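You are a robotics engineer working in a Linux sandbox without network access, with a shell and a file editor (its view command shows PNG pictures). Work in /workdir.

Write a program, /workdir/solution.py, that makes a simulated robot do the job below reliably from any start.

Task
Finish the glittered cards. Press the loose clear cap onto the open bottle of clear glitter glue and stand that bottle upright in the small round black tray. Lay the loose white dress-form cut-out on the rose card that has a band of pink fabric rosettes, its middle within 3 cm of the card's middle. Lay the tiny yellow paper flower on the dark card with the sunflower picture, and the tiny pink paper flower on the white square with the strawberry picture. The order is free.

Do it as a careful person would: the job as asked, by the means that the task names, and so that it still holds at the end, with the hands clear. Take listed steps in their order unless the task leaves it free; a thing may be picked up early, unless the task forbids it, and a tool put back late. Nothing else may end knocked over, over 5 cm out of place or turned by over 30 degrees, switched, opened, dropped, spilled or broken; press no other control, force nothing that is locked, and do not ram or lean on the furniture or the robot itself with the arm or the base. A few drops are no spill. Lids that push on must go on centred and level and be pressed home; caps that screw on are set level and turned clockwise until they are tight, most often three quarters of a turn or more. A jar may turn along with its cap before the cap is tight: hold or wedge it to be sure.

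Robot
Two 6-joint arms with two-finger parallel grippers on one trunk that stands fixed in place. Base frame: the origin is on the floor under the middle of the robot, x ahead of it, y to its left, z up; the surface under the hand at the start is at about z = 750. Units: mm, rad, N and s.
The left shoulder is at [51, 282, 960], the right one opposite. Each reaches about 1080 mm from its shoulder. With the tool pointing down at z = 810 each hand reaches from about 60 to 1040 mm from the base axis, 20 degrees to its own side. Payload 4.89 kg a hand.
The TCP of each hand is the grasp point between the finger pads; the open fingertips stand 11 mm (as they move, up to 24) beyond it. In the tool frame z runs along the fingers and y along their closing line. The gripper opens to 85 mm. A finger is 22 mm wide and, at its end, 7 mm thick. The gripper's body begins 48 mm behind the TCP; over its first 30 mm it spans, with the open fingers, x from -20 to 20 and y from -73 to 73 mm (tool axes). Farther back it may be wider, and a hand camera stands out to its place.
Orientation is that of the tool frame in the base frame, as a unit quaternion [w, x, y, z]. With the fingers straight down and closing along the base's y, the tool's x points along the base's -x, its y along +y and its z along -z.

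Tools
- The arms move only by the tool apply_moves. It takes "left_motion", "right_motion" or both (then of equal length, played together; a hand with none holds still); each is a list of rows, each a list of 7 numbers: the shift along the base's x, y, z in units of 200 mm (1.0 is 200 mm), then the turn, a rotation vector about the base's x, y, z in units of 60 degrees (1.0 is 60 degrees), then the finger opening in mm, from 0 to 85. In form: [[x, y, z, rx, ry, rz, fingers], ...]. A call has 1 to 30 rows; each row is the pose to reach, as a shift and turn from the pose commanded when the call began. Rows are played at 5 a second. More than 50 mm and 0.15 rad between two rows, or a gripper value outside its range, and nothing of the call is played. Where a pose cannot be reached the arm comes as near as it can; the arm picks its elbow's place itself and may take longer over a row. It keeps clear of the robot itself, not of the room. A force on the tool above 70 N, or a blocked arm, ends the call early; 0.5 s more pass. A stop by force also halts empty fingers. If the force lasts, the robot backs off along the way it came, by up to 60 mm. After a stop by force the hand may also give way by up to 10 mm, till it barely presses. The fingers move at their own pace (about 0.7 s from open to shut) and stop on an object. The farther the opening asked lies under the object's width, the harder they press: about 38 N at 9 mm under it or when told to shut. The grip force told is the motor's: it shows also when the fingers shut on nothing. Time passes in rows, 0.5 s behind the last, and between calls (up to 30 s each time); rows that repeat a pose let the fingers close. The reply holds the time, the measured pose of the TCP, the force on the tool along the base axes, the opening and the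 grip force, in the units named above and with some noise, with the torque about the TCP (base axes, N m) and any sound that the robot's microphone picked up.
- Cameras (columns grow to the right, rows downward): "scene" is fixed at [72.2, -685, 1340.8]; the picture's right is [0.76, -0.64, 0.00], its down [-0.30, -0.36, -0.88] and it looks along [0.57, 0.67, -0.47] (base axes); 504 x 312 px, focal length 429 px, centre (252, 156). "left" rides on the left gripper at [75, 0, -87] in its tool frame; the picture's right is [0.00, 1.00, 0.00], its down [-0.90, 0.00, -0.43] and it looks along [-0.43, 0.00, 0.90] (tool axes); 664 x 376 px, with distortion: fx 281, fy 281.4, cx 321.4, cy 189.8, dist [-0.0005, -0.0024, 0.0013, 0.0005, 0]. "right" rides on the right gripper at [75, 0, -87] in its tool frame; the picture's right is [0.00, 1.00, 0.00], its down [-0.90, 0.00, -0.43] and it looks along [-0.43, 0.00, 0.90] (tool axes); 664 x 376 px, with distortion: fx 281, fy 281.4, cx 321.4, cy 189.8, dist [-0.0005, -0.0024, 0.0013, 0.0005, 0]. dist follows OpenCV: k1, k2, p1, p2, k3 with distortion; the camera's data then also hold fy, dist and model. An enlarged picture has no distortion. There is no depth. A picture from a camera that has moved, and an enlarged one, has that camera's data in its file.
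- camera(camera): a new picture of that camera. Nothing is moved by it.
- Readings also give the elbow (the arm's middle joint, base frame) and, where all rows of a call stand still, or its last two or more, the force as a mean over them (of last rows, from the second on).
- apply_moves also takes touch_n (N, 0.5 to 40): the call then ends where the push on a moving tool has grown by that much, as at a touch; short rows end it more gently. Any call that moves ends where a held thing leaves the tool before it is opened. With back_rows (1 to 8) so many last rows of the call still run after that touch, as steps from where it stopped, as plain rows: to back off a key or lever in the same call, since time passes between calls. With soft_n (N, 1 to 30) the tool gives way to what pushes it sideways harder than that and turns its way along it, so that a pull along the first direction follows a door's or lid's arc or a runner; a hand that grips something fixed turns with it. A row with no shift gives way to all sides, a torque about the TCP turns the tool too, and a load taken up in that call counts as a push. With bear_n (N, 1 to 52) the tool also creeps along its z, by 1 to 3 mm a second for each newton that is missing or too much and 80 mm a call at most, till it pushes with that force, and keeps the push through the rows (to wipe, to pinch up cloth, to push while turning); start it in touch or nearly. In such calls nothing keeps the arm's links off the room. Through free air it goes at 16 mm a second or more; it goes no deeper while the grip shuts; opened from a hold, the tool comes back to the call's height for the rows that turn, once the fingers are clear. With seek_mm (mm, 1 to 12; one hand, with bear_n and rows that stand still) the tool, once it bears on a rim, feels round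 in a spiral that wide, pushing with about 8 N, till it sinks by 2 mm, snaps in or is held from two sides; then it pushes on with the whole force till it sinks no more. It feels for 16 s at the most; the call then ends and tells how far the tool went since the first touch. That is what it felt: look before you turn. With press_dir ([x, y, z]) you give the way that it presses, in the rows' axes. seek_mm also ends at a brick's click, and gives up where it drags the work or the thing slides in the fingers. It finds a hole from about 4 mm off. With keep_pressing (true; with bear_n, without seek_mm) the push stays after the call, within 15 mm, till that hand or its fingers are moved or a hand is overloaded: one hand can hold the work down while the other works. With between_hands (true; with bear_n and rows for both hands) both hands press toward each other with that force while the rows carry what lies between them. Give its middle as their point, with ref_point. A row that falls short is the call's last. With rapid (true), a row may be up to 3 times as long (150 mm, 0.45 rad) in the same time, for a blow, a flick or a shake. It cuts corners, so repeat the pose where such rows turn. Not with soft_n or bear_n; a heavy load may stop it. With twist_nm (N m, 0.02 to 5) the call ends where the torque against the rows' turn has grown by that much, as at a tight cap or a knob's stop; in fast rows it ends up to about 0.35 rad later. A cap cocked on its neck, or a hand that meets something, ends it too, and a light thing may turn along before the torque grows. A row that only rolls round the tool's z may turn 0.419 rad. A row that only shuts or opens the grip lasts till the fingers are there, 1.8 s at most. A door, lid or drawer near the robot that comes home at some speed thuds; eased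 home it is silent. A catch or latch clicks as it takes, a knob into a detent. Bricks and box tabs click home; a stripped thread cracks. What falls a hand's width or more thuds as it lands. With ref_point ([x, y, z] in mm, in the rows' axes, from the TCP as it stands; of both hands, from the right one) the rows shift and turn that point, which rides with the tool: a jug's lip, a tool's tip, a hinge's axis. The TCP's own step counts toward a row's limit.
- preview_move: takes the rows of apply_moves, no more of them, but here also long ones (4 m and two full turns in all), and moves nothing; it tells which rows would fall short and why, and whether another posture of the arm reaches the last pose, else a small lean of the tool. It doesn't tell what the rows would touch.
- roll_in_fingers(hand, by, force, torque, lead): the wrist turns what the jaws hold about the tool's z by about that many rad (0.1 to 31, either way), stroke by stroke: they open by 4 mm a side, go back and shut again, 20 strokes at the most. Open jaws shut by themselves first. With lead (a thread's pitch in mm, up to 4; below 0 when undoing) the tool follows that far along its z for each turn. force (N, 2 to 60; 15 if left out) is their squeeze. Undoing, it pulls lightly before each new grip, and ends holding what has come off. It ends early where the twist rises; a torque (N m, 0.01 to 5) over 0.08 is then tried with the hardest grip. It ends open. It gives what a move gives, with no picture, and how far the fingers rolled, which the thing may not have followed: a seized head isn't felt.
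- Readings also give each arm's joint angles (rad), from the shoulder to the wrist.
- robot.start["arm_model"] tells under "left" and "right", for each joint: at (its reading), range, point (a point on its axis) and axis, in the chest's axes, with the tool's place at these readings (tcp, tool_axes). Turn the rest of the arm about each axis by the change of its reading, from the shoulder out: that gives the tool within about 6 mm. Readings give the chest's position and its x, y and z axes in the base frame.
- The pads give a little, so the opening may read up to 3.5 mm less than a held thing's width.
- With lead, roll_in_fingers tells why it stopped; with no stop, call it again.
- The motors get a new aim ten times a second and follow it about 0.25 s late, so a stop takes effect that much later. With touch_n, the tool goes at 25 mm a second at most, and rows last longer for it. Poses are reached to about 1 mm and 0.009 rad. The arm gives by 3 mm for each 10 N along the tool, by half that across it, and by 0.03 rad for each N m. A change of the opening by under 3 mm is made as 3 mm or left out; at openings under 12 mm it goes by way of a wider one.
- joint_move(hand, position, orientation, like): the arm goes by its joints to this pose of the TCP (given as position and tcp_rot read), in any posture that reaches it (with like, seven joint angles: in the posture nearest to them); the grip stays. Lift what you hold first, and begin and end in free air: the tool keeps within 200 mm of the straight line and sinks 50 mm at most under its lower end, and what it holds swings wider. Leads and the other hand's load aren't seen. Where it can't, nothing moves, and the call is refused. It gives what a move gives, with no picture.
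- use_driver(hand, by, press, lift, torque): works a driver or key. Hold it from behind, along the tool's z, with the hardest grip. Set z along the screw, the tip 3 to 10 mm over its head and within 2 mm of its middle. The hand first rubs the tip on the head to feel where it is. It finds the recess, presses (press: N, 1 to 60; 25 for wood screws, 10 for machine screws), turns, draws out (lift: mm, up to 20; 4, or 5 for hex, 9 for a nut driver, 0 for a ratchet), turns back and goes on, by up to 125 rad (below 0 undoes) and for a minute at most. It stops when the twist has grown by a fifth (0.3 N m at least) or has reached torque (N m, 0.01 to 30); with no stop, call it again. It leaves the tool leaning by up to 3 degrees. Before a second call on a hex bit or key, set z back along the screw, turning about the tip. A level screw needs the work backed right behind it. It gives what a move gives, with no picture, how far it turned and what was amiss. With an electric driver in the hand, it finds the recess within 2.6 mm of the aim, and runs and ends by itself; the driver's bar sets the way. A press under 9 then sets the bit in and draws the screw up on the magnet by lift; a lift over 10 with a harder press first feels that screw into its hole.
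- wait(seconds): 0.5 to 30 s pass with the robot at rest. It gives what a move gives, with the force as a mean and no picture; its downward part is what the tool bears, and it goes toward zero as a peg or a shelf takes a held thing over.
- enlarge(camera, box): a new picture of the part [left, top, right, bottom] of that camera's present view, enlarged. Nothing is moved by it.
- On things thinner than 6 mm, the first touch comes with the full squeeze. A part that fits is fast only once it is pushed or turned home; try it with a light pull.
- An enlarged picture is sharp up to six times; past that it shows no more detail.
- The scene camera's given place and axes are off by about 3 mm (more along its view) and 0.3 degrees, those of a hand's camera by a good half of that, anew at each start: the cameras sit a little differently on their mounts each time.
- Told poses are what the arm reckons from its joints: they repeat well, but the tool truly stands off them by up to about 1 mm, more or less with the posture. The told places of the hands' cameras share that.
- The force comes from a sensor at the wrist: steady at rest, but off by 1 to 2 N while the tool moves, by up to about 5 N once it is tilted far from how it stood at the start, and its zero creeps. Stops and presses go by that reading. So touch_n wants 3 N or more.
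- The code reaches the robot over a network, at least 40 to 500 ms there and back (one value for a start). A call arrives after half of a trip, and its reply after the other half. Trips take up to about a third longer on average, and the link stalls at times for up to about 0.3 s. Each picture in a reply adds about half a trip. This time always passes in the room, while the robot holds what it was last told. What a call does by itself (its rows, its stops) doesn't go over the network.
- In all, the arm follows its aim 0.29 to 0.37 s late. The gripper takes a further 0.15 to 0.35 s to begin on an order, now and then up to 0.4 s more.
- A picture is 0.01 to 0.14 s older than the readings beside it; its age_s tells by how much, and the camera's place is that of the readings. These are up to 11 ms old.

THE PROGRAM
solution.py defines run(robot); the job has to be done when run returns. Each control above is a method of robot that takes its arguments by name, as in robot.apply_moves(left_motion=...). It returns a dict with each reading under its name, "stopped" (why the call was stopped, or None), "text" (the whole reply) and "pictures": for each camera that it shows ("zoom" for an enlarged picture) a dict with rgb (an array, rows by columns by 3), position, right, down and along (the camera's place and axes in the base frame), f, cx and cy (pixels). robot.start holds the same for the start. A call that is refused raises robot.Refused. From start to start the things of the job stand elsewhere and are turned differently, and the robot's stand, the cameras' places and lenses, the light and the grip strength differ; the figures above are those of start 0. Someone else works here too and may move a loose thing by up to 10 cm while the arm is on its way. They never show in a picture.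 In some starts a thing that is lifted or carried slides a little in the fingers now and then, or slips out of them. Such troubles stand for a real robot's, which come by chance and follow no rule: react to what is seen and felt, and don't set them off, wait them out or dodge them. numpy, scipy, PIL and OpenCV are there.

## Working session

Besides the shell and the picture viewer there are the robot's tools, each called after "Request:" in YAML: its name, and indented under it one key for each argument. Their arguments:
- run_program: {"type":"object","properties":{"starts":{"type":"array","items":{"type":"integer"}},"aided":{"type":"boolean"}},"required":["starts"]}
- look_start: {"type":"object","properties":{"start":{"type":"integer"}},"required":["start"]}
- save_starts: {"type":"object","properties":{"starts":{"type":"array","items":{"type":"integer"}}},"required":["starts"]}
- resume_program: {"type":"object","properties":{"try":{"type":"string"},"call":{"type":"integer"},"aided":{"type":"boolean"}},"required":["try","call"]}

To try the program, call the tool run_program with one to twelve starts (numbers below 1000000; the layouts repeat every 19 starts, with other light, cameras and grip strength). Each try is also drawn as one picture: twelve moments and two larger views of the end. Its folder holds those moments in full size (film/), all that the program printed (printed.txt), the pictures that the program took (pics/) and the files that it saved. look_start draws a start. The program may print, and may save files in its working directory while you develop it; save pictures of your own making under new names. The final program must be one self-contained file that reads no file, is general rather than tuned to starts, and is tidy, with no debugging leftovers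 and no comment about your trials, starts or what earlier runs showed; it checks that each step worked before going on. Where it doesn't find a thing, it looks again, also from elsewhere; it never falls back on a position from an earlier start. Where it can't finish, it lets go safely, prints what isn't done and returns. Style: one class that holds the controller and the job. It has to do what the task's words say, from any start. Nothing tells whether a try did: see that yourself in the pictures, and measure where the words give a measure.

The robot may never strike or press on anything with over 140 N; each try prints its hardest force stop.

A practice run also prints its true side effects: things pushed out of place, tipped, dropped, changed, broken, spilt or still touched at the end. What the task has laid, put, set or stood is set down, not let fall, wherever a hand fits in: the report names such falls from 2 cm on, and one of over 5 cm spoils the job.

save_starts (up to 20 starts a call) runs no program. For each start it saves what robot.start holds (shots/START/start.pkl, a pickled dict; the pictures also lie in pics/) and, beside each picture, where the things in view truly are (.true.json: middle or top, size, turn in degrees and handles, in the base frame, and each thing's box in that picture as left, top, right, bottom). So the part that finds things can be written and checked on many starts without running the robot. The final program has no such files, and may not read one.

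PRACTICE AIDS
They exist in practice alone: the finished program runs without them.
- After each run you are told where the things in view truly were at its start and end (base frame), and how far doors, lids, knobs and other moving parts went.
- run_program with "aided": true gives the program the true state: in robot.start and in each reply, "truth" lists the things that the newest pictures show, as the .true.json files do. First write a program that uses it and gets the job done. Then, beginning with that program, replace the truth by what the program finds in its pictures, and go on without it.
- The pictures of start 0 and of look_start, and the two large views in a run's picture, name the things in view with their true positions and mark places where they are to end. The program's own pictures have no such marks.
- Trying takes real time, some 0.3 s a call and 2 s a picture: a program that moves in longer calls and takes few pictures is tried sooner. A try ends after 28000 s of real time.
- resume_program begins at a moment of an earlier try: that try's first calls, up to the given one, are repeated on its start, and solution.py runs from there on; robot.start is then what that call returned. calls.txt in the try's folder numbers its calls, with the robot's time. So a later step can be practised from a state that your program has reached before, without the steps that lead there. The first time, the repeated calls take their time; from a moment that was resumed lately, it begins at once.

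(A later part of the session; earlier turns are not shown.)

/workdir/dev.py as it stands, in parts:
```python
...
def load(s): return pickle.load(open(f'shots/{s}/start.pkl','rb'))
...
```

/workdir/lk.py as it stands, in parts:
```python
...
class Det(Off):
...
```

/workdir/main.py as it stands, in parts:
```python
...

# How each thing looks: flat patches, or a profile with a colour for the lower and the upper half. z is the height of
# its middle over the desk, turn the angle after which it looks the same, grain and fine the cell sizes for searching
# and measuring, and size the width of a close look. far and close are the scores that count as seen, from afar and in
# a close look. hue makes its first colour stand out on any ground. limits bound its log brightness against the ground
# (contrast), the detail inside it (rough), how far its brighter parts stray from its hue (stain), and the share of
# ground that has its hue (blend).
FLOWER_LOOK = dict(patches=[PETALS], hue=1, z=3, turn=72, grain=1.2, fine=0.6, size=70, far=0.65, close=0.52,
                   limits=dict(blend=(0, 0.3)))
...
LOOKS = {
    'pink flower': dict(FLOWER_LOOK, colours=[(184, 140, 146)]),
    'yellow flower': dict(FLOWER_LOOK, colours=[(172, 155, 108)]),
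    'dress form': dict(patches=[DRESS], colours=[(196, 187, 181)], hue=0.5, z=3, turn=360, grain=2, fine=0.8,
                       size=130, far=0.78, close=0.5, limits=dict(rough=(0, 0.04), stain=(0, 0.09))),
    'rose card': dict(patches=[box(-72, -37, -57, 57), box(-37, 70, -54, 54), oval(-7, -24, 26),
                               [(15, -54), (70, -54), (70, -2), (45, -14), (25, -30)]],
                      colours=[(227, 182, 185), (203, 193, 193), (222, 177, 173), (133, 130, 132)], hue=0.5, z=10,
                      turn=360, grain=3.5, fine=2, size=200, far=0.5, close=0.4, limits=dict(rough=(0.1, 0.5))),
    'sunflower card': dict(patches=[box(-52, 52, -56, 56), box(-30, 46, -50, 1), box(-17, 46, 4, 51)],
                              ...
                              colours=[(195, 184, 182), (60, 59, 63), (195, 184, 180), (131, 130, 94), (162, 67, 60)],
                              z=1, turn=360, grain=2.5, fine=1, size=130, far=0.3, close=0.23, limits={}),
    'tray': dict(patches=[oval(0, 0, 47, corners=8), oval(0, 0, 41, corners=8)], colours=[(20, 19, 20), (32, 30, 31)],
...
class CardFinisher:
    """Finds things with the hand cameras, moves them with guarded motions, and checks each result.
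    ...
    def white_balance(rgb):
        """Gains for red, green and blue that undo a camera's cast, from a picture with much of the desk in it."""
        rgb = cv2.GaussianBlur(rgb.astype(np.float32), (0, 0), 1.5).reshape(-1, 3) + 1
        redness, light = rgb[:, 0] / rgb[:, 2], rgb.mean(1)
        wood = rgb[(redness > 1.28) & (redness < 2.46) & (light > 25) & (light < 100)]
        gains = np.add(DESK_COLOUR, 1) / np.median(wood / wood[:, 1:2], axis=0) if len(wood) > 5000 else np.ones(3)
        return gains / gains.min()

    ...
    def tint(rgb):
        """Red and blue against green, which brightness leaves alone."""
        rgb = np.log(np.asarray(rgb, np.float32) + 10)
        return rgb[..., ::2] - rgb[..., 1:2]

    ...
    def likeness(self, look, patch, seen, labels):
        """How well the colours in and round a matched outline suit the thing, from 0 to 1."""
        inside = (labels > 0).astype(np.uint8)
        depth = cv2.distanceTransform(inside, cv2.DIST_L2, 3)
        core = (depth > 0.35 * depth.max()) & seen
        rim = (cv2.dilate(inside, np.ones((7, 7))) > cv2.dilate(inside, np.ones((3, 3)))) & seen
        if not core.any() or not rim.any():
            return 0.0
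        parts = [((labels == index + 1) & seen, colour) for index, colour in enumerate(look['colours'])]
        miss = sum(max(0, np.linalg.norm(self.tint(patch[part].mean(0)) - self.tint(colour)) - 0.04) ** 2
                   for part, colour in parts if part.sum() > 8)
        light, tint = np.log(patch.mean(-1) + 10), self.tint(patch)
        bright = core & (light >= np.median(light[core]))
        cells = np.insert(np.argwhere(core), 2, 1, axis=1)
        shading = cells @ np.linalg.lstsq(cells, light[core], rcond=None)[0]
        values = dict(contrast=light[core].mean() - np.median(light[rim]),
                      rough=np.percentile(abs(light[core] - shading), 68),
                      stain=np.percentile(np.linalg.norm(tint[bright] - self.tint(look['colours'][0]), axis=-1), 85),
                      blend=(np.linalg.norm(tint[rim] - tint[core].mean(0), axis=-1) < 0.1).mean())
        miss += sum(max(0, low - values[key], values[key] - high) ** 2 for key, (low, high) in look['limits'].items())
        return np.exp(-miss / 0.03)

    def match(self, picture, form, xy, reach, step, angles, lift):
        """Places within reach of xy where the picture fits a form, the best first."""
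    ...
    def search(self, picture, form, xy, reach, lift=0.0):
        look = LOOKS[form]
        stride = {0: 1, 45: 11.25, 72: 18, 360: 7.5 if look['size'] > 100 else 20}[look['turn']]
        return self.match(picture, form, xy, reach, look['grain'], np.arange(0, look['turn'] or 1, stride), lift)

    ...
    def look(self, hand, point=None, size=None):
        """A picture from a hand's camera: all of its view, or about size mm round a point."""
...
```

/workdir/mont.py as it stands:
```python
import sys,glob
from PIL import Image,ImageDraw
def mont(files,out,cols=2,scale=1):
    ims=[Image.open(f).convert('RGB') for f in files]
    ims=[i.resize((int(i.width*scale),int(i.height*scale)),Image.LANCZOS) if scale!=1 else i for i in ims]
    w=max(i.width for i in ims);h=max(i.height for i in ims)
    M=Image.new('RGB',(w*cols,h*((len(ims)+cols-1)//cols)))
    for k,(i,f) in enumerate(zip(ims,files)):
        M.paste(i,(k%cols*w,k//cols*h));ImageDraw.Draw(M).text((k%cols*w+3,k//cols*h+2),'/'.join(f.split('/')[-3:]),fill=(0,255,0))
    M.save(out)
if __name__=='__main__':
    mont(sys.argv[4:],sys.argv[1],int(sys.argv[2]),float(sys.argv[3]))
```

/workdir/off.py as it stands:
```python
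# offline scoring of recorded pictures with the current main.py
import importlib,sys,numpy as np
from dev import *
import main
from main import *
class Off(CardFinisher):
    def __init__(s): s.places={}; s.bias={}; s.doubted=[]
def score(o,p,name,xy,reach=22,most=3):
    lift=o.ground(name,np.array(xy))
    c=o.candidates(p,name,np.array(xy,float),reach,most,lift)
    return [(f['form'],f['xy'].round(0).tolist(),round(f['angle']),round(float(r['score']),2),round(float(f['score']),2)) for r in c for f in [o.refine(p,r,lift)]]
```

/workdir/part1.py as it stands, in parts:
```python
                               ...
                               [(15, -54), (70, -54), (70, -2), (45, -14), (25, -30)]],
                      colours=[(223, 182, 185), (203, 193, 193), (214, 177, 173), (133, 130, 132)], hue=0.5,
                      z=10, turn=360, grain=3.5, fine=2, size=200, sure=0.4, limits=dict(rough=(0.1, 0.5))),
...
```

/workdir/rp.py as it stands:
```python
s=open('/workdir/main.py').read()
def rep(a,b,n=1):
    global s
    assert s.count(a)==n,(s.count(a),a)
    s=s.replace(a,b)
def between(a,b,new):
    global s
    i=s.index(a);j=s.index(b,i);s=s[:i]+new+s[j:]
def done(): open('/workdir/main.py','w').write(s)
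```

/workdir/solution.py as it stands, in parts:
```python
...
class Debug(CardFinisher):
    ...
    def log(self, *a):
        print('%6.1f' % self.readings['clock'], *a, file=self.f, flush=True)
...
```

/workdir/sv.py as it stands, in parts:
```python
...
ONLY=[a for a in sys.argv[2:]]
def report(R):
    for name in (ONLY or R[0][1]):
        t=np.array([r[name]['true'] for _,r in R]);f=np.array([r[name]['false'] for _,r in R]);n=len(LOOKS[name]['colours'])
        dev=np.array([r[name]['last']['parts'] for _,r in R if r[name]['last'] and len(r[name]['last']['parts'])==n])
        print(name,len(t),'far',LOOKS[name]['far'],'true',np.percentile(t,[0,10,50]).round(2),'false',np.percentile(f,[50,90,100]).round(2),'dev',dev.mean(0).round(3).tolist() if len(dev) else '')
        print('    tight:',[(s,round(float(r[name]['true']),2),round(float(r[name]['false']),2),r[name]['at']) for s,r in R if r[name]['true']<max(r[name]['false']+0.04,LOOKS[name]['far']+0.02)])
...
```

Request:
run_program:
  starts: [1046,1011,1041,1007,1037,1056,1012]
  aided: true

```text
start 1046: the program ran to its end; ended at 334 s after 150 calls; force stops 0; side effects: none; picture: runs/040_start1046/film.png
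truly, at the start (base frame, mm): glitter glue bottle middle [356.0, -245.0, 791.0], turned -5.0 degrees; paint tray top [784.0, 267.0, 757.0], turned -90.0 degrees; chipboard dress form middle [438.0, 180.0, 752.0], turned -90.0 degrees; rose card middle [726.0, 128.0, 758.0], turned -74.0 degrees; paper flower middle [480.0, 80.0, 753.0], turned -90.0 degrees; sunflower card middle [658.0, 1.0, 751.0], turned -92.0 degrees; paper flower middle [380.0, 80.0, 753.0], turned -90.0 degrees; strawberry card topper middle [776.0, -84.0, 750.0], turned -100.0 degrees; left trim rosette middle [661.0, 149.0, 760.0]; middle trim rosette middle [671.0, 113.0, 761.0]; paper pad middle [564.0, 346.0, 752.0], turned -110.0 degrees; chiffon rosette middle [508.0, -231.0, 755.0]; chiffon rosette middle [516.0, -170.0, 755.0]; right trim rosette middle [683.0, 75.0, 762.0]; card kit pack middle [612.0, 371.0, 756.0], turned -110.0 degrees; front flap middle [722.0, 134.0, 760.0], turned to -0.0 degrees (shut 0.0, open 175.0)
truly, at the end (base frame, mm): glitter glue bottle middle [783.0, 264.0, 798.0], turned -5.0 degrees; paint tray top [784.0, 267.0, 757.0], turned -90.0 degrees; chipboard dress form middle [738.0, 111.0, 763.0], turned -73.0 degrees; rose card middle [726.0, 128.0, 758.0], turned -74.0 degrees; paper flower middle [657.0, 0.0, 755.0], turned -90.0 degrees; sunflower card middle [658.0, 0.0, 751.0], turned -92.0 degrees; paper flower middle [776.0, -84.0, 753.0], turned -90.0 degrees; strawberry card topper middle [776.0, -84.0, 750.0], turned -100.0 degrees; left trim rosette middle [661.0, 149.0, 760.0]; middle trim rosette middle [671.0, 113.0, 761.0]; paper pad middle [564.0, 346.0, 752.0], turned -110.0 degrees; chiffon rosette middle [508.0, -231.0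, 755.0]; chiffon rosette middle [516.0, -170.0, 755.0]; glitter glue cap middle [783.0, 264.0, 832.0], turned -90.0 degrees; right trim rosette middle [683.0, 75.0, 762.0]; card kit pack middle [612.0, 371.0, 756.0], turned -110.0 degrees
truly, parts that move: front flap turns from 0 (shut) to 175 (open) degrees: -0 at the start, -0 to -0 on the way, -0 at the end; punch lever turns from 0 (shut) to 20 (open) degrees: -0 at the start, -0 to -0 on the way, -0 at the end; punch ram slides from 0 (shut) to 16 (open) mm: -0 at the start, -0 to -0 on the way, -0 at the end; control key slides from 0 (shut) to 3 (open) mm: -0 at the start, -0 to -0 on the way, -0 at the end; fn key slides from 0 (shut) to 3 (open) mm: -0 at the start, -0 to -0 on the way, -0 at the end; shift key slides from 0 (shut) to 3 (open) mm: -0 at the start, -0 to -0 on the way, -0 at the end; scale on key slides from 0 (shut) to 1 (open) mm: -0 at the start, -0 to -0 on the way, -0 at the end; caps lock key slides from 0 (shut) to 3 (open) mm: -0 at the start, -0 to -0 on the way, -0 at the end

start 1011: the program ran to its end; ended at 322 s after 148 calls; force stops 0; side effects: none; picture: runs/040_start1011/film.png
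truly, at the start (base frame, mm): glitter glue bottle middle [322.0, -160.0, 791.0], turned 71.0 degrees; paint tray top [784.0, 167.0, 757.0], turned -90.0 degrees; chipboard dress form middle [438.0, 80.0, 752.0], turned -90.0 degrees; rose card middle [725.0, 28.0, 758.0], turned -74.0 degrees; paper flower middle [480.0, -20.0, 753.0], turned -90.0 degrees; sunflower card middle [658.0, -99.0, 751.0], turned -92.0 degrees; strawberry card topper middle [776.0, -184.0, 750.0], turned -100.0 degrees; glitter glue cap middle [800.0, -385.0, 826.0], turned -102.0 degrees; glitter glue cap middle [788.0, -325.0, 826.0], turned -102.0 degrees; old card front middle [605.0, -415.0, 750.0], turned -94.0 degrees; coloured pencil middle [678.0, -321.0, 753.0], turned -168.0 degrees; glitter glue bottle middle [800.0, -385.0, 791.0], turned -102.0 degrees; glitter glue bottle middle [788.0, -325.0, 791.0], turned -102.0 degrees; card blank middle [670.0, -535.0, 750.0], turned -87.0 degrees; chiffon rosette middle [508.0, -331.0, 755.0]; chiffon rosette middle [516.0, -270.0, 755.0]
truly, at the end (base frame, mm): glitter glue bottle middle [782.0, 166.0, 798.0], turned 71.0 degrees; paint tray top [784.0, 167.0, 757.0], turned -90.0 degrees; chipboard dress form middle [739.0, 14.0, 763.0], turned -75.0 degrees; rose card middle [726.0, 28.0, 758.0], turned -74.0 degrees; paper flower middle [658.0, -101.0, 755.0], turned -89.0 degrees; sunflower card middle [658.0, -99.0, 751.0], turned -92.0 degrees; paper flower middle [775.0, -184.0, 753.0], turned -90.0 degrees; strawberry card topper middle [776.0, -184.0, 750.0], turned -100.0 degrees; glitter glue cap middle [800.0, -385.0, 826.0], turned -102.0 degrees; glitter glue cap middle [788.0, -325.0, 826.0], turned -102.0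 degrees; old card front middle [605.0, -415.0, 750.0], turned -94.0 degrees; coloured pencil middle [678.0, -321.0, 753.0], turned -168.0 degrees; glitter glue bottle middle [800.0, -385.0, 791.0], turned -102.0 degrees; glitter glue bottle middle [788.0, -325.0, 791.0], turned -102.0 degrees; card blank middle [670.0, -535.0, 750.0], turned -87.0 degrees; chiffon rosette middle [508.0, -331.0, 755.0]
truly, parts that move: punch lever turns from 0 (shut) to 20 (open) degrees: -0 at the start, -0 to -0 on the way, -0 at the end; punch ram slides from 0 (shut) to 16 (open) mm: -0 at the start, -0 to -0 on the way, -0 at the end; front flap turns from 0 (shut) to 175 (open) degrees: -0 at the start, -0 to -0 on the way, -0 at the end; control key slides from 0 (shut) to 3 (open) mm: -0 at the start, -0 to -0 on the way, -0 at the end; fn key slides from 0 (shut) to 3 (open) mm: -0 at the start, -0 to -0 on the way, -0 at the end; shift key slides from 0 (shut) to 3 (open) mm: -0 at the start, -0 to -0 on the way, -0 at the end; scale on key slides from 0 (shut) to 1 (open) mm: -0 at the start, -0 to -0 on the way, -0 at the end; caps lock key slides from 0 (shut) to 3 (open) mm: -0 at the start, -0 to -0 on the way, -0 at the end

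start 1041: the program ran to its end; ended at 301 s after 148 calls; force stops 0; side effects: none; picture: runs/040_start1041/film.png
truly, at the start (base frame, mm): glitter glue bottle middle [402.0, -334.0, 791.0], turned 174.0 degrees; paint tray top [834.0, 117.0, 757.0], turned -90.0 degrees; chipboard dress form middle [488.0, 30.0, 752.0], turned -90.0 degrees; rose card middle [775.0, -22.0, 758.0], turned -74.0 degrees; paper flower middle [530.0, -70.0, 753.0], turned -90.0 degrees; sunflower card middle [708.0, -149.0, 751.0], turned -92.0 degrees; paper flower middle [430.0, -70.0, 753.0], turned -90.0 degrees; strawberry card topper middle [826.0, -234.0, 750.0], turned -100.0 degrees; chiffon rosette middle [558.0, -381.0, 755.0]; chiffon rosette middle [567.0, -320.0, 755.0]; old card front middle [655.0, -465.0, 750.0], turned -94.0 degrees; glitter glue cap middle [450.0, -250.0, 760.0], turned -90.0 degrees; paper pad middle [614.0, 196.0, 752.0], turned -109.0 degrees; left trim rosette middle [711.0, -1.0, 760.0]; coloured pencil middle [728.0, -371.0, 753.0], turned -168.0 degrees; middle trim rosette middle [721.0, -37.0, 761.0]
truly, at the end (base frame, mm): glitter glue bottle middle [831.0, 116.0, 798.0], turned 175.0 degrees; paint tray top [834.0, 117.0, 757.0], turned -90.0 degrees; chipboard dress form middle [786.0, -38.0, 762.0], turned -76.0 degrees; rose card middle [776.0, -22.0, 758.0], turned -74.0 degrees; paper flower middle [708.0, -150.0, 755.0], turned -90.0 degrees; sunflower card middle [709.0, -149.0, 751.0], turned -91.0 degrees; paper flower middle [826.0, -235.0, 753.0], turned -90.0 degrees; strawberry card topper middle [826.0, -234.0, 750.0], turned -100.0 degrees; chiffon rosette middle [558.0, -381.0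, 755.0]; chiffon rosette middle [567.0, -320.0, 755.0]; old card front middle [655.0, -465.0, 750.0], turned -94.0 degrees; paper pad middle [614.0, 196.0, 752.0], turned -110.0 degrees; left trim rosette middle [711.0, -1.0, 760.0]; coloured pencil middle [728.0, -371.0, 753.0], turned -168.0 degrees; middle trim rosette middle [721.0, -37.0, 761.0]; glitter glue cap middle [831.0, 116.0, 832.0], turned -106.0 degrees
truly, parts that move: punch lever turns from 0 (shut) to 20 (open) degrees: -0 at the start, -0 to -0 on the way, -0 at the end; punch ram slides from 0 (shut) to 16 (open) mm: -0 at the start, -0 to -0 on the way, -0 at the end; control key slides from 0 (shut) to 3 (open) mm: -0 at the start, -0 to -0 on the way, -0 at the end; fn key slides from 0 (shut) to 3 (open) mm: -0 at the start, -0 to -0 on the way, -0 at the end; shift key slides from 0 (shut) to 3 (open) mm: -0 at the start, -0 to -0 on the way, -0 at the end; scale on key slides from 0 (shut) to 1 (open) mm: -0 at the start, -0 to -0 on the way, -0 at the end; caps lock key slides from 0 (shut) to 3 (open) mm: -0 at the start, -0 to -0 on the way, -0 at the end; front flap turns from 0 (shut) to 175 (open) degrees: -0 at the start, -0 to -0 on the way, -0 at the end

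start 1007: the program ran to its end; ended at 299 s after 148 calls; force stops 0; side effects: none; picture: runs/040_start1007/film.png
truly, at the start (base frame, mm): glitter glue bottle middle [467.0, -156.0, 791.0], turned -171.0 degrees; paint tray top [884.0, 167.0, 757.0], turned -90.0 degrees; chipboard dress form middle [538.0, 80.0, 752.0], turned -90.0 degrees; paper flower middle [580.0, -20.0, 753.0], turned -90.0 degrees; sunflower card middle [758.0, -99.0, 751.0], turned -92.0 degrees; paper flower middle [480.0, -20.0, 753.0], turned -90.0 degrees; strawberry card topper middle [876.0, -184.0, 750.0], turned -100.0 degrees; chiffon rosette middle [608.0, -331.0, 755.0]; chiffon rosette middle [616.0, -270.0, 755.0]; glitter glue cap middle [500.0, -200.0, 760.0], turned -90.0 degrees; old card front middle [705.0, -415.0, 750.0], turned -94.0 degrees; paper pad middle [664.0, 246.0, 752.0], turned -110.0 degrees; card kit pack middle [712.0, 271.0, 756.0], turned -110.0 degrees; coloured pencil middle [778.0, -321.0, 753.0], turned -168.0 degrees; blush rosette middle [822.0, 240.0, 786.0]; cream rosette middle [786.0, 273.0, 767.0]
truly, at the end (base frame, mm): glitter glue bottle middle [884.0, 164.0, 798.0], turned -171.0 degrees; paint tray top [884.0, 167.0, 757.0], turned -90.0 degrees; chipboard dress form middle [839.0, 11.0, 763.0], turned -75.0 degrees; rose card middle [826.0, 28.0, 758.0], turned -74.0 degrees; paper flower middle [756.0, -101.0, 755.0], turned -90.0 degrees; sunflower card middle [758.0, -99.0, 751.0], turned -92.0 degrees; paper flower middle [876.0, -183.0, 753.0], turned -90.0 degrees; strawberry card topper middle [876.0, -184.0, 750.0], turned -100.0 degrees; chiffon rosette middle [608.0, -331.0, 755.0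]; chiffon rosette middle [616.0, -270.0, 755.0]; old card front middle [705.0, -415.0, 750.0], turned -94.0 degrees; paper pad middle [664.0, 246.0, 752.0], turned -110.0 degrees; card kit pack middle [712.0, 271.0, 756.0], turned -110.0 degrees; coloured pencil middle [778.0, -321.0, 753.0], turned -168.0 degrees; blush rosette middle [822.0, 240.0, 786.0]; cream rosette middle [786.0, 273.0, 767.0]
truly, parts that move: punch lever turns from 0 (shut) to 20 (open) degrees: -0 at the start, -0 to -0 on the way, -0 at the end; punch ram slides from 0 (shut) to 16 (open) mm: -0 at the start, -0 to -0 on the way, -0 at the end; control key slides from 0 (shut) to 3 (open) mm: -0 at the start, -0 to -0 on the way, -0 at the end; fn key slides from 0 (shut) to 3 (open) mm: -0 at the start, -0 to -0 on the way, -0 at the end; shift key slides from 0 (shut) to 3 (open) mm: -0 at the start, -0 to -0 on the way, -0 at the end; scale on key slides from 0 (shut) to 1 (open) mm: -0 at the start, -0 to -0 on the way, -0 at the end; front flap turns from 0 (shut) to 175 (open) degrees: -0 at the start, -0 to -0 on the way, -0 at the end; scale tare key slides from 0 (shut) to 1 (open) mm: -0 at the start, -0 to -0 on the way, -0 at the end

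start 1037: the program ran to its end; ended at 304 s after 148 calls; force stops 0; side effects: none; picture: runs/040_start1037/film.png
truly, at the start (base frame, mm): glitter glue bottle middle [349.0, -202.0, 791.0], turned 176.0 degrees; paint tray top [784.0, 267.0, 757.0], turned -90.0 degrees; chipboard dress form middle [438.0, 180.0, 752.0], turned -90.0 degrees; paper flower middle [480.0, 80.0, 753.0], turned -90.0 degrees; sunflower card middle [658.0, 1.0, 751.0], turned -92.0 degrees; paper flower middle [380.0, 80.0, 753.0], turned -90.0 degrees; strawberry card topper middle [776.0, -84.0, 750.0], turned -100.0 degrees; glitter glue cap middle [800.0, -285.0, 826.0], turned -102.0 degrees; glitter glue cap middle [788.0, -225.0, 826.0], turned -102.0 degrees; glitter glue bottle middle [800.0, -285.0, 791.0], turned -102.0 degrees; card blank middle [670.0, -435.0, 750.0], turned -87.0 degrees; glitter glue bottle middle [788.0, -225.0, 791.0], turned -102.0 degrees; old card front middle [605.0, -315.0, 750.0], turned -94.0 degrees; coloured pencil middle [678.0, -221.0, 753.0], turned -168.0 degrees; paper flower middle [843.0, -398.0, 753.0], turned -90.0 degrees; backing sheet middle [875.0, -370.0, 750.0], turned -90.0 degrees
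truly, at the end (base frame, mm): glitter glue bottle middle [783.0, 266.0, 798.0], turned 177.0 degrees; paint tray top [784.0, 267.0, 757.0], turned -90.0 degrees; chipboard dress form middle [736.0, 112.0, 762.0], turned -75.0 degrees; paper flower middle [657.0, -2.0, 755.0], turned -90.0 degrees; sunflower card middle [658.0, 1.0, 751.0], turned -92.0 degrees; paper flower middle [775.0, -85.0, 753.0], turned -90.0 degrees; strawberry card topper middle [776.0, -84.0, 750.0], turned -100.0 degrees; glitter glue cap middle [800.0, -285.0, 826.0], turned -102.0 degrees; glitter glue cap middle [788.0, -225.0, 826.0], turned -102.0 degrees; glitter glue bottle middle [800.0, -285.0, 791.0], turned -102.0 degrees; card blank middle [670.0, -435.0, 750.0], turned -87.0 degrees; glitter glue bottle middle [788.0, -225.0, 791.0], turned -102.0 degrees; old card front middle [605.0, -315.0, 750.0], turned -94.0 degrees; coloured pencil middle [678.0, -221.0, 753.0], turned -168.0 degrees; paper flower middle [843.0, -398.0, 753.0], turned -90.0 degrees; backing sheet middle [875.0, -370.0, 750.0], turned -90.0 degrees
truly, parts that move: punch lever turns from 0 (shut) to 20 (open) degrees: -0 at the start, -0 to -0 on the way, -0 at the end; punch ram slides from 0 (shut) to 16 (open) mm: -0 at the start, -0 to -0 on the way, -0 at the end; control key slides from 0 (shut) to 3 (open) mm: -0 at the start, -0 to -0 on the way, -0 at the end; fn key slides from 0 (shut) to 3 (open) mm: -0 at the start, -0 to -0 on the way, -0 at the end; shift key slides from 0 (shut) to 3 (open) mm: -0 at the start, -0 to -0 on the way, -0 at the end; caps lock key slides from 0 (shut) to 3 (open) mm: -0 at the start, -0 to -0 on the way, -0 at the end; scale on key slides from 0 (shut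) to 1 (open) mm: -0 at the start, -0 to -0 on the way, -0 at the end; front flap turns from 0 (shut) to 175 (open) degrees: -0 at the start, -0 to -0 on the way, -0 at the end

start 1056: the program ran to its end; ended at 298 s after 150 calls; force stops 0; side effects: none; picture: runs/040_start1056/film.png
truly, at the start (base frame, mm): glitter glue bottle middle [349.0, -202.0, 791.0], turned 176.0 degrees; paint tray top [784.0, 267.0, 757.0], turned -90.0 degrees; chipboard dress form middle [438.0, 180.0, 752.0], turned -90.0 degrees; rose card middle [726.0, 128.0, 758.0], turned -74.0 degrees; paper flower middle [480.0, 80.0, 753.0], turned -90.0 degrees; sunflower card middle [658.0, 1.0, 751.0], turned -92.0 degrees; paper flower middle [380.0, 80.0, 753.0], turned -90.0 degrees; strawberry card topper middle [776.0, -84.0, 750.0], turned -100.0 degrees; glitter glue cap middle [788.0, -225.0, 826.0], turned -102.0 degrees; glitter glue cap middle [800.0, -285.0, 826.0], turned -102.0 degrees; glitter glue bottle middle [788.0, -225.0, 791.0], turned -102.0 degrees; coloured pencil middle [678.0, -221.0, 753.0], turned -168.0 degrees; glitter glue bottle middle [800.0, -285.0, 791.0], turned -102.0 degrees; keypad full stop key middle [843.0, -171.0, 770.0], slid to -0.0 (shut 0.0, open 3.0); old card front middle [605.0, -315.0, 750.0], turned -94.0 degrees; keypad zero key middle [843.0, -143.0, 770.0], slid to -0.0 (shut 0.0, open 3.0)
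truly, at the end (base frame, mm): glitter glue bottle middle [783.0, 265.0, 798.0], turned 170.0 degrees; paint tray top [784.0, 267.0, 757.0], turned -90.0 degrees; chipboard dress form middle [737.0, 112.0, 763.0], turned -74.0 degrees; rose card middle [726.0, 128.0, 758.0], turned -74.0 degrees; paper flower middle [658.0, -3.0, 755.0], turned -89.0 degrees; sunflower card middle [658.0, 1.0, 751.0], turned -92.0 degrees; paper flower middle [777.0, -85.0, 753.0], turned -91.0 degrees; strawberry card topper middle [776.0, -84.0, 750.0], turned -100.0 degrees; glitter glue cap middle [788.0, -225.0, 826.0], turned -102.0 degrees; glitter glue cap middle [800.0, -285.0, 826.0], turned -102.0 degrees; glitter glue bottle middle [788.0, -225.0, 791.0], turned -102.0 degrees; coloured pencil middle [678.0, -221.0, 753.0], turned -168.0 degrees; glitter glue bottle middle [800.0, -285.0, 791.0], turned -102.0 degrees; keypad full stop key middle [843.0, -171.0, 770.0], slid to -0.0 (shut 0.0, open 3.0); old card front middle [605.0, -315.0, 750.0], turned -94.0 degrees; keypad zero key middle [843.0, -143.0, 770.0], slid to -0.0 (shut 0.0, open 3.0)
truly, parts that move: keypad full stop key slides from 0 (shut) to 3 (open) mm: -0 at the start, -0 to -0 on the way, -0 at the end; keypad zero key slides from 0 (shut) to 3 (open) mm: -0 at the start, -0 to -0 on the way, -0 at the end; punch lever turns from 0 (shut) to 20 (open) degrees: -0 at the start, -0 to -0 on the way, -0 at the end; punch ram slides from 0 (shut) to 16 (open) mm: -0 at the start, -0 to -0 on the way, -0 at the end; control key slides from 0 (shut) to 3 (open) mm: -0 at the start, -0 to -0 on the way, -0 at the end; fn key slides from 0 (shut) to 3 (open) mm: -0 at the start, -0 to -0 on the way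, -0 at the end; shift key slides from 0 (shut) to 3 (open) mm: -0 at the start, -0 to -0 on the way, -0 at the end; scale on key slides from 0 (shut) to 1 (open) mm: -0 at the start, -0 to -0 on the way, -0 at the end

start 1012: the program ran to its end; ended at 381 s after 220 calls; force stops 0; side effects: none; picture: runs/040_start1012/film.png
truly, at the start (base frame, mm): glitter glue bottle middle [414.0, -372.0, 791.0], turned 169.0 degrees; paint tray top [834.0, 67.0, 757.0], turned -90.0 degrees; chipboard dress form middle [488.0, -20.0, 752.0], turned -90.0 degrees; rose card middle [775.0, -72.0, 758.0], turned -74.0 degrees; paper flower middle [530.0, -120.0, 753.0], turned -90.0 degrees; sunflower card middle [708.0, -199.0, 751.0], turned -92.0 degrees; paper flower middle [430.0, -120.0, 753.0], turned -90.0 degrees; strawberry card topper middle [826.0, -284.0, 750.0], turned -100.0 degrees; old card front middle [655.0, -515.0, 750.0], turned -94.0 degrees; paper pad middle [614.0, 146.0, 752.0], turned -110.0 degrees; chiffon rosette middle [558.0, -431.0, 755.0]; card kit pack middle [662.0, 171.0, 756.0], turned -110.0 degrees; blush rosette middle [772.0, 140.0, 786.0]; cream rosette middle [736.0, 173.0, 767.0]; powder jar lid middle [778.0, 130.0, 776.0], turned -90.0 degrees; chipboard tag middle [760.0, 76.0, 756.0], turned -90.0 degrees
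truly, at the end (base frame, mm): glitter glue bottle middle [833.0, 69.0, 798.0], turned 170.0 degrees; paint tray top [834.0, 67.0, 757.0], turned -90.0 degrees; chipboard dress form middle [787.0, -86.0, 763.0], turned -74.0 degrees; rose card middle [776.0, -72.0, 758.0], turned -74.0 degrees; paper flower middle [707.0, -202.0, 755.0], turned -90.0 degrees; sunflower card middle [708.0, -199.0, 751.0], turned -92.0 degrees; paper flower middle [817.0, -284.0, 753.0], turned -40.0 degrees; strawberry card topper middle [826.0, -284.0, 750.0], turned -100.0 degrees; old card front middle [655.0, -515.0, 750.0], turned -94.0 degrees; paper pad middle [614.0, 146.0, 752.0], turned -110.0 degrees; card kit pack middle [662.0, 171.0, 756.0], turned -110.0 degrees; chiffon rosette middle [558.0, -431.0, 755.0]; blush rosette middle [772.0, 140.0, 786.0]; glitter glue cap middle [833.0, 69.0, 832.0], turned -89.0 degrees; cream rosette middle [736.0, 173.0, 767.0]; powder jar lid middle [778.0, 130.0, 776.0], turned -90.0 degrees
truly, parts that move: punch lever turns from 0 (shut) to 20 (open) degrees: -0 at the start, -0 to -0 on the way, -0 at the end; punch ram slides from 0 (shut) to 16 (open) mm: -0 at the start, -0 to -0 on the way, -0 at the end; front flap turns from 0 (shut) to 175 (open) degrees: -0 at the start, -0 to -0 on the way, -0 at the end; control key slides from 0 (shut) to 3 (open) mm: -0 at the start, -0 to -0 on the way, -0 at the end; fn key slides from 0 (shut) to 3 (open) mm: -0 at the start, -0 to -0 on the way, -0 at the end; shift key slides from 0 (shut) to 3 (open) mm: -0 at the start, -0 to -0 on the way, -0 at the end; scale on key slides from 0 (shut) to 1 (open) mm: -0 at the start, -0 to -0 on the way, -0 at the end; scale tare key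 slides from 0 (shut) to 1 (open) mm: -0 at the start, -0 to -0 on the way, -0 at the end
Setback: the pink flower slipped out of the fingers.
Setback: the strawberry square is not where it was seen.
Setback: the strawberry square was not found.
Setback: the strawberry square was not found.
Not done: the pink flower is not on the strawberry square.
```

```bash
cd /workdir; grep -n "DELIVER pink" runs/040_start1012/log.txt | head -1; awk '$1>=235 && $1<=330' runs/040_start1012/log.txt | grep "MEASURE\|TROUBLE\|SURVEY\|refine straw" | sed 's/   */ /g' | cut -c1-150 | head -40; python - <<'EOF'
import glob,re,collections,numpy as np
from main import LOOKS
S=collections.defaultdict(list)
for lg in glob.glob('runs/040_*/log.txt'):
    for l in open(lg):
        m=re.search(r'MEASURE (.*?) \[.*?\] -> (.*)',l)
        if m: S[m[1]].append(float(m[2].split()[-1]) if m[2]!='None' else 0)
for k,v in S.items(): print(k,LOOKS[k]['close'],len(v),'none',v.count(0),np.sort([x for x in v if x])[:5],np.median(v))
EOF
```

```text
232: 230.1 DELIVER pink flower
 235.0 MEASURE pink flower [430.0, -122.0] -> pink flower [429.8, -120.3] 54 0.91
 253.3 TROUBLE RuntimeError('the pink flower slipped out of the fingers')
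 258.2 refine strawberry square [825.3, -286.0] 352 0.06
 258.2 refine strawberry square [834.8, -287.5] 78 0.00
 258.2 MEASURE strawberry square [826.0, -285.0] -> None
 262.7 refine strawberry square [825.3, -286.0] 352 0.09
 262.7 refine strawberry square [836.8, -288.0] 81 0.00
 262.7 MEASURE strawberry square [824.0, -285.0] -> None
 263.8 refine strawberry square [824.3, -286.0] 350 0.13
 263.8 MEASURE strawberry square [826.0, -285.0] -> None
 267.2 refine strawberry square [825.3, -286.0] 352 0.04
 267.2 refine strawberry square [816.3, -309.5] 248 0.00
 267.2 MEASURE strawberry square [824.0, -287.0] -> None
 268.3 refine strawberry square [825.3, -286.0] 352 0.03
 268.3 refine strawberry square [834.8, -287.0] 78 0.00
 268.3 MEASURE strawberry square [826.0, -285.0] -> None
 268.3 TROUBLE RuntimeError('the strawberry square is not where it was seen')
 303.9 SURVEY strawberry square ['pink flower [775.1, -263.6] 54 0.91', 'bottle [833.6, 70.5] 0 0.88', 'dress form [786.8, -86.6] 15 0.77', 'yellow fl
 303.9 TROUBLE RuntimeError('the strawberry square was not found')
 311.9 MEASURE bottle [834.0, 71.0] -> bottle [833.6, 70.5] 0 0.89
 313.4 MEASURE tray [834.0, 69.0] -> tray [834.1, 68.7] 2 0.79
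 325.8 MEASURE dress form [787.0, -87.0] -> dress form [786.8, -86.8] 15 0.76
 327.1 MEASURE rose card [776.0, -74.0] -> rose card [774.8, -74.9] 15 0.65
 328.9 MEASURE yellow flower [707.0, -202.0] -> yellow flower [707.8, -201.6] 52 0.90
 330.0 MEASURE sunflower card [707.0, -201.0] -> sunflower card [707.6, -201.2] -1 0.81
bottle 0.66 43 none 0 [0.71 0.76 0.77 0.83 0.84] 0.89
cap 0.44 9 none 0 [0.66 0.67 0.67 0.69 0.71] 0.71
held cap 0.55 7 none 1 [0.68 0.81 0.84 0.85 0.85] 0.84
tray 0.38 28 none 0 [0.62 0.67 0.67 0.69 0.69] 0.79
rose card 0.4 28 none 0 [0.46 0.49 0.49 0.52 0.55] 0.625
dress form 0.5 21 none 0 [0.66 0.68 0.73 0.75 0.76] 0.79
sunflower card 0.45 21 none 0 [0.74 0.75 0.77 0.77 0.8 ] 0.8
yellow flower 0.52 21 none 0 [0.77 0.84 0.85 0.85 0.9 ] 0.92
strawberry square 0.23 24 none 5 [0.34 0.38 0.39 0.39 0.4 ] 0.42
pink flower 0.52 19 none 0 [0.76 0.77 0.78 0.78 0.79] 0.82
```

```bash
cd /workdir && python ds.py && python - <<'EOF'
import pickle,numpy as np
from lk import *
from mont import mont
D=pickle.load(open('ds.pkl','rb'))
E=[e for e in D if e['run'].endswith('040_start1012') and e['name']=='strawberry square']
def show(e,xy,ang):
    p=pic(e['path']);p['gap']=e['gap'];p['load']=e['load'];p['rgb']=np.minimum(p['rgb']*CardFinisher.white_balance(pic(e['run']+f"/pics/000_{e['hand']}.png")['rgb']),255)
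    o=Det();r=o.match(p,e['name'],np.array(xy,float),0.01,1,[ang],0);print(e['path'][5:],r and round(float(r[0]['score']),2),getattr(o,'last',None))
for e in E: show(e,(825.3,-286),352)
H=[e for e in D if '040_' in e['run'] and e['name']=='held cap' and 'xy' not in e]
Rs=sorted([e for e in D if '040_' in e['run'] and e['name']=='rose card'],key=lambda e:e['score'])[:2]
for e in Rs: show(e,e['xy'],e['angle'])
mont([e['path'] for e in E[:3]+H+Rs],'m.png',3,0.62)
EOF
```

```text
2360 49
040_start1012/pics/147_zoom.png 0.53 {'like': 0.7, 'parts': [[-0.024000000208616257, -0.02800000086426735], [0.010999999940395355, 0.028999999165534973], [0.014000000432133675, -0.035999998450279236], [0.004999999888241291, -0.08699999749660492], [0.13099999725818634, -0.004000000189989805]], 'stain': 0.509, 'contrast': 0.76, 'ground': [0.2070000022649765, -0.1979999989271164]}
040_start1012/pics/162_zoom.png 0.05 {'like': 0.08, 'parts': [[-0.02800000086426735, -0.014000000432133675], [0.012000000104308128, 0.03200000151991844], [0.017999999225139618, -0.023000000044703484], [0.014000000432133675, -0.07000000029802322], [-0.30300000309944153, 0.09200000017881393]], 'stain': 0.261, 'contrast': 0.82, 'ground': [0.20499999821186066, -0.1940000057220459]}
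040_start1012/pics/168_zoom.png 0.08 {'like': 0.12, 'parts': [[-0.020999999716877937, -0.03400000184774399], [0.01899999938905239, 0.014999999664723873], [0.03099999949336052, -0.03700000047683716], [0.024000000208616257, -0.08699999749660492], [-0.27799999713897705, 0.07699999958276749]], 'stain': 0.258, 'contrast': 0.9, 'ground': [0.22300000488758087, -0.22599999606609344]}
040_start1012/pics/170_zoom.png 0.07 {'like': 0.1, 'parts': [[-0.024000000208616257, -0.024000000208616257], [0.017000000923871994, 0.013000000268220901], [0.028999999165534973, -0.032999999821186066], [0.019999999552965164, -0.08699999749660492], [-0.28999999165534973, 0.07599999755620956]], 'stain': 0.258, 'contrast': 0.89, 'ground': [0.2199999988079071, -0.22599999606609344]}
040_start1012/pics/174_zoom.png 0.04 {'like': 0.06, 'parts': [[-0.03099999949336052, -0.012000000104308128], [0.003000000026077032, 0.03999999910593033], [0.012000000104308128, -0.01899999938905239], [0.014999999664723873, -0.061000000685453415], [-0.31700000166893005, 0.10300000011920929]], 'stain': 0.242, 'contrast': 0.78, 'ground': [0.1860000044107437, -0.1679999977350235]}
040_start1012/pics/176_zoom.png 0.03 {'like': 0.05, 'parts': [[-0.02800000086426735, -0.01899999938905239], [0.006000000052154064, 0.029999999329447746], [0.017999999225139618, -0.02500000037252903], [0.014999999664723873, -0.06400000303983688], [-0.3240000009536743, 0.10199999809265137]], 'stain': 0.243, 'contrast': 0.8, 'ground': [0.1889999955892563, -0.1679999977350235]}
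040_start1056/pics/165_zoom.png 0.34 {'like': 0.71, 'parts': [[-0.13199999928474426, -0.023000000044703484], [-0.008999999612569809, -0.014000000432133675], [-0.07800000160932541, -0.014000000432133675], [-0.007000000216066837, 0.013000000268220901]], 'stain': 0.212, 'contrast': 0.57, 'ground': [0.10400000214576721, -0.06400000303983688]}
040_start1046/pics/105_zoom.png 0.37 {'like': 0.74, 'parts': [[-0.11599999666213989, -0.02800000086426735], [-0.008999999612569809, -0.01600000075995922], [-0.09099999815225601, -0.014000000432133675], [-0.006000000052154064, 0.014999999664723873]], 'stain': 0.212, 'contrast': 0.72, 'ground': [0.10899999737739563, -0.07999999821186066]}
```

View /workdir/m.png

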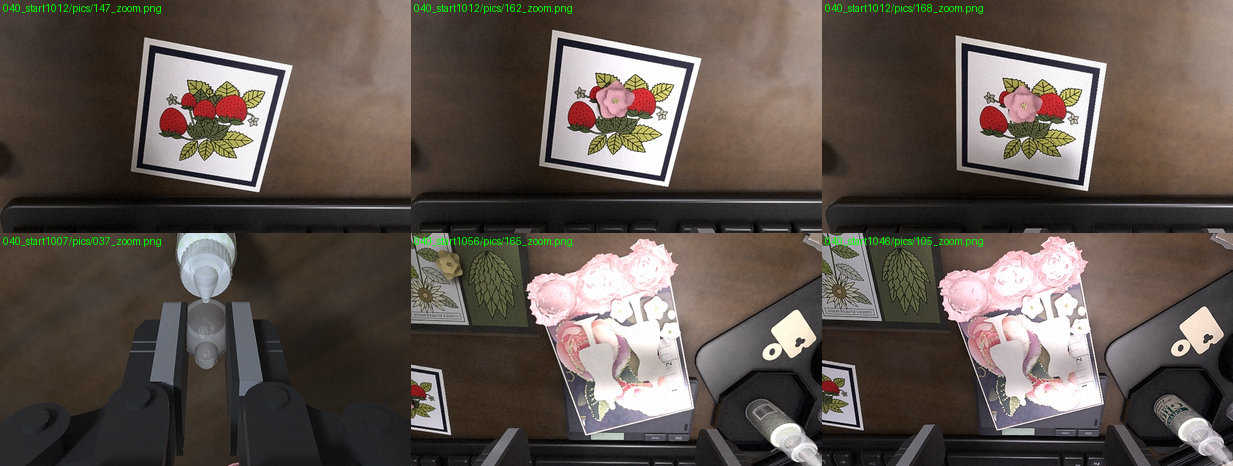

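```bash
cd /workdir && python - <<'EOF'
from rp import *
rep("""        miss = sum(max(0, np.linalg.norm(self.tint(patch[part].mean(0)) - self.tint(colour)) - 0.04) ** 2
                   for part, colour in parts if part.sum() > 8)
""","""        misses = [max(0, np.linalg.norm(self.tint(patch[part].mean(0)) - self.tint(colour)) - 0.04) ** 2
                  for part, colour in parts if part.sum() > 8]
        miss = sum(sorted(misses, reverse=True)[look.get('covered', 0):])
""")
rep("""                      turn=360, grain=3.5, fine=2, size=200, far=0.5, close=0.4, limits=dict(rough=(0.1, 0.5))),""",
"""                      turn=360, grain=3.5, fine=2, size=200, far=0.5, close=0.4, covered=1,
                      limits=dict(rough=(0.1, 0.5))),""")
rep("size=130, far=0.3, close=0.23, limits={}),","size=130, far=0.3, close=0.23, covered=1, limits={}),")
rep("(227, 182, 185)","(223, 182, 185)")
done()
EOF
export OMP_NUM_THREADS=1 OPENBLAS_NUM_THREADS=1
sed -i "s/^def report(R):/def report(R):\n    R=[(s,r) for s,r in R]/" sv.py; time timeout 560 python sv.py sv2.pkl 'strawberry square' 'rose card' | cut -c1-1500
```

```text
61
strawberry square 61 far 0.3 true [0.56 0.6  0.62] false [0.13 0.14 0.25] dev [[-0.013, -0.008], [0.015, -0.046], [0.01, 0.014], [0.021, 0.031], [-0.062, -0.036]]
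    tight: []
rose card 61 far 0.5 true [0.69 0.73 0.75] false [0.49 0.58 0.65] dev [[0.038, -0.01], [0.016, -0.012], [-0.059, 0.012], [-0.003, -0.019]]
    tight: []
real	1m59.508s
user	3m52.344s
sys	0m0.894s
```

```bash
cd /workdir && python - <<'EOF'
from rp import *
rep("""close=0.4, covered=1,
                      limits=dict(rough=(0.1, 0.5))),""","""close=0.4, limits=dict(rough=(0.1, 0.5))),""")
rep("far=0.3, close=0.23, covered=1, limits={}),","far=0.38, close=0.3, covered=1, limits={}),")
between("# How each thing looks:","FLOWER_LOOK =","""# How each thing looks: flat patches, or a profile with a colour for the lower and the upper half. z is the height of
# its middle over the desk, turn the angle after which it looks the same, grain and fine the cell sizes for searching
# and measuring, and size the width of a close look. far and close are the scores that count as seen, from afar and in
# a close look. hue makes its first colour stand out on any ground, and covered is how many of its colours may be
# hidden by what lies on it. limits bound its log brightness against the ground (contrast), the detail inside it
# (rough), how far its brighter parts stray from its hue (stain), and the share of ground that has its hue (blend).
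""")
done()
EOF
export OMP_NUM_THREADS=1 OPENBLAS_NUM_THREADS=1
python - <<'EOF'
import pickle,os,numpy as np
from wb3 import *
E=[e for e in D if e['name'] in('strawberry square','rose card') and os.path.exists(e['run']+'/pics/000_left.json') and e['run']>'runs/024']
for e in E:
    e['lift']=0
    if 'form' not in e and '040_start1012' in e['run']: e.update(form=e['name'],xy=np.array([825.3,-286]),angle=352)
E=[e for e in E if 'form' in e]
with Pool(2) as P: R=P.map(job,E)
for n in('strawberry square','rose card'):
    r=sorted([(round(o[1][0],2),e['path'][5:]) for e,o in R if e['name']==n]);print(n,len(r),r[len(r)//2][0],r[:6])
print([round(o[1][0],2) for e,o in R if '040_start1012' in e['run'] and e['name'][0]=='s'])
EOF
timeout 400 python sv.py sv3.pkl 'rose card' | cut -c1-600
```

```text
strawberry square 81 0.74 [(0.53, '027_start29/pics/189_zoom.png'), (0.53, '040_start1056/pics/132_zoom.png'), (0.58, '024_start35/pics/344_zoom.png'), (0.58, '040_start1056/pics/152_zoom.png'), (0.59, '024_start35/pics/321_zoom.png'), (0.59, '027_start34/pics/157_zoom.png')]
rose card 127 0.64 [(0.45, '030_start31/pics/087_zoom.png'), (0.51, '040_start1056/pics/165_zoom.png'), (0.54, '040_start1046/pics/105_zoom.png'), (0.54, '040_start1056/pics/103_zoom.png'), (0.56, '030_start31/pics/103_zoom.png'), (0.56, '030_start31/pics/105_zoom.png')]
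[0.77, 0.77, 0.75, 0.76, 0.79, 0.77]
61
rose card 61 far 0.5 true [0.59 0.68 0.73] false [0.37 0.49 0.55] dev [[0.04, -0.009], [0.016, -0.011], [-0.046, 0.012], [-0.003, -0.017]]
    tight: []
```

```bash
cd /workdir && export OMP_NUM_THREADS=1 OPENBLAS_NUM_THREADS=1; sed -i 's/(222, 177, 173)/(218, 177, 173)/' main.py && python - <<'EOF'
import pickle,os,numpy as np
from wb3 import *
R=pickle.load(open('sv3.pkl','rb'));print(sorted((round(float(r['rose card']['true']),2),s,round(float(r['rose card']['false']),2)) for s,r in R)[:5])
E=[e for e in D if e['name']=='rose card' and 'form' in e and os.path.exists(e['run']+'/pics/000_left.json') and e['run']>'runs/024']
for e in E: e['lift']=0
with Pool(2) as P: R=P.map(job,E)
r=sorted([(round(o[1][0],2),e['path'][5:]) for e,o in R]);print(len(r),r[len(r)//2][0],r[:6])
EOF
timeout 400 python sv.py sv4.pkl 'rose card' | cut -c1-600; python - <<'EOF'
import pickle
R=pickle.load(open('/workdir/sv4.pkl','rb'));print(sorted((round(float(r['rose card']['true']-r['rose card']['false']),2),s,r['rose card']['at']) for s,r in R)[:5])
EOF
```

```text
[(0.59, 55, 0.38), (0.65, 5, 0.34), (0.66, 1, 0.45), (0.66, 29, 0.35), (0.67, 27, 0.3)]
127 0.63 [(0.49, '030_start31/pics/087_zoom.png'), (0.5, '031_start24/pics/051_zoom.png'), (0.5, '031_start40/pics/052_zoom.png'), (0.52, '030_start24/pics/032_zoom.png'), (0.52, '040_start1056/pics/165_zoom.png'), (0.53, '040_start1037/pics/090_zoom.png')]
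61
rose card 61 far 0.5 true [0.63 0.7  0.73] false [0.39 0.48 0.55] dev [[0.037, -0.009], [0.014, -0.011], [-0.031, 0.012], [-0.004, -0.016]]
    tight: []
[(0.15, 44, ('rose card', [649.0, 466.0])), (0.18, 25, ('rose card', [644.0, 462.0])), (0.19, 16, ('rose card', [652.0, 467.0])), (0.21, 1, ('rose card', [651.0, 458.0])), (0.22, 35, ('rose card', [644.0, 464.0]))]
```

```bash
cd /workdir && awk 'length>120' main.py | wc -l; python -m pyflakes main.py 2>&1 | head; cp main.py solution.py && python -m py_compile solution.py && md5sum solution.py
```

```text
0
python3.13: No module named pyflakes
4d761ff95aa426513eaf30af7f121068  solution.py
```

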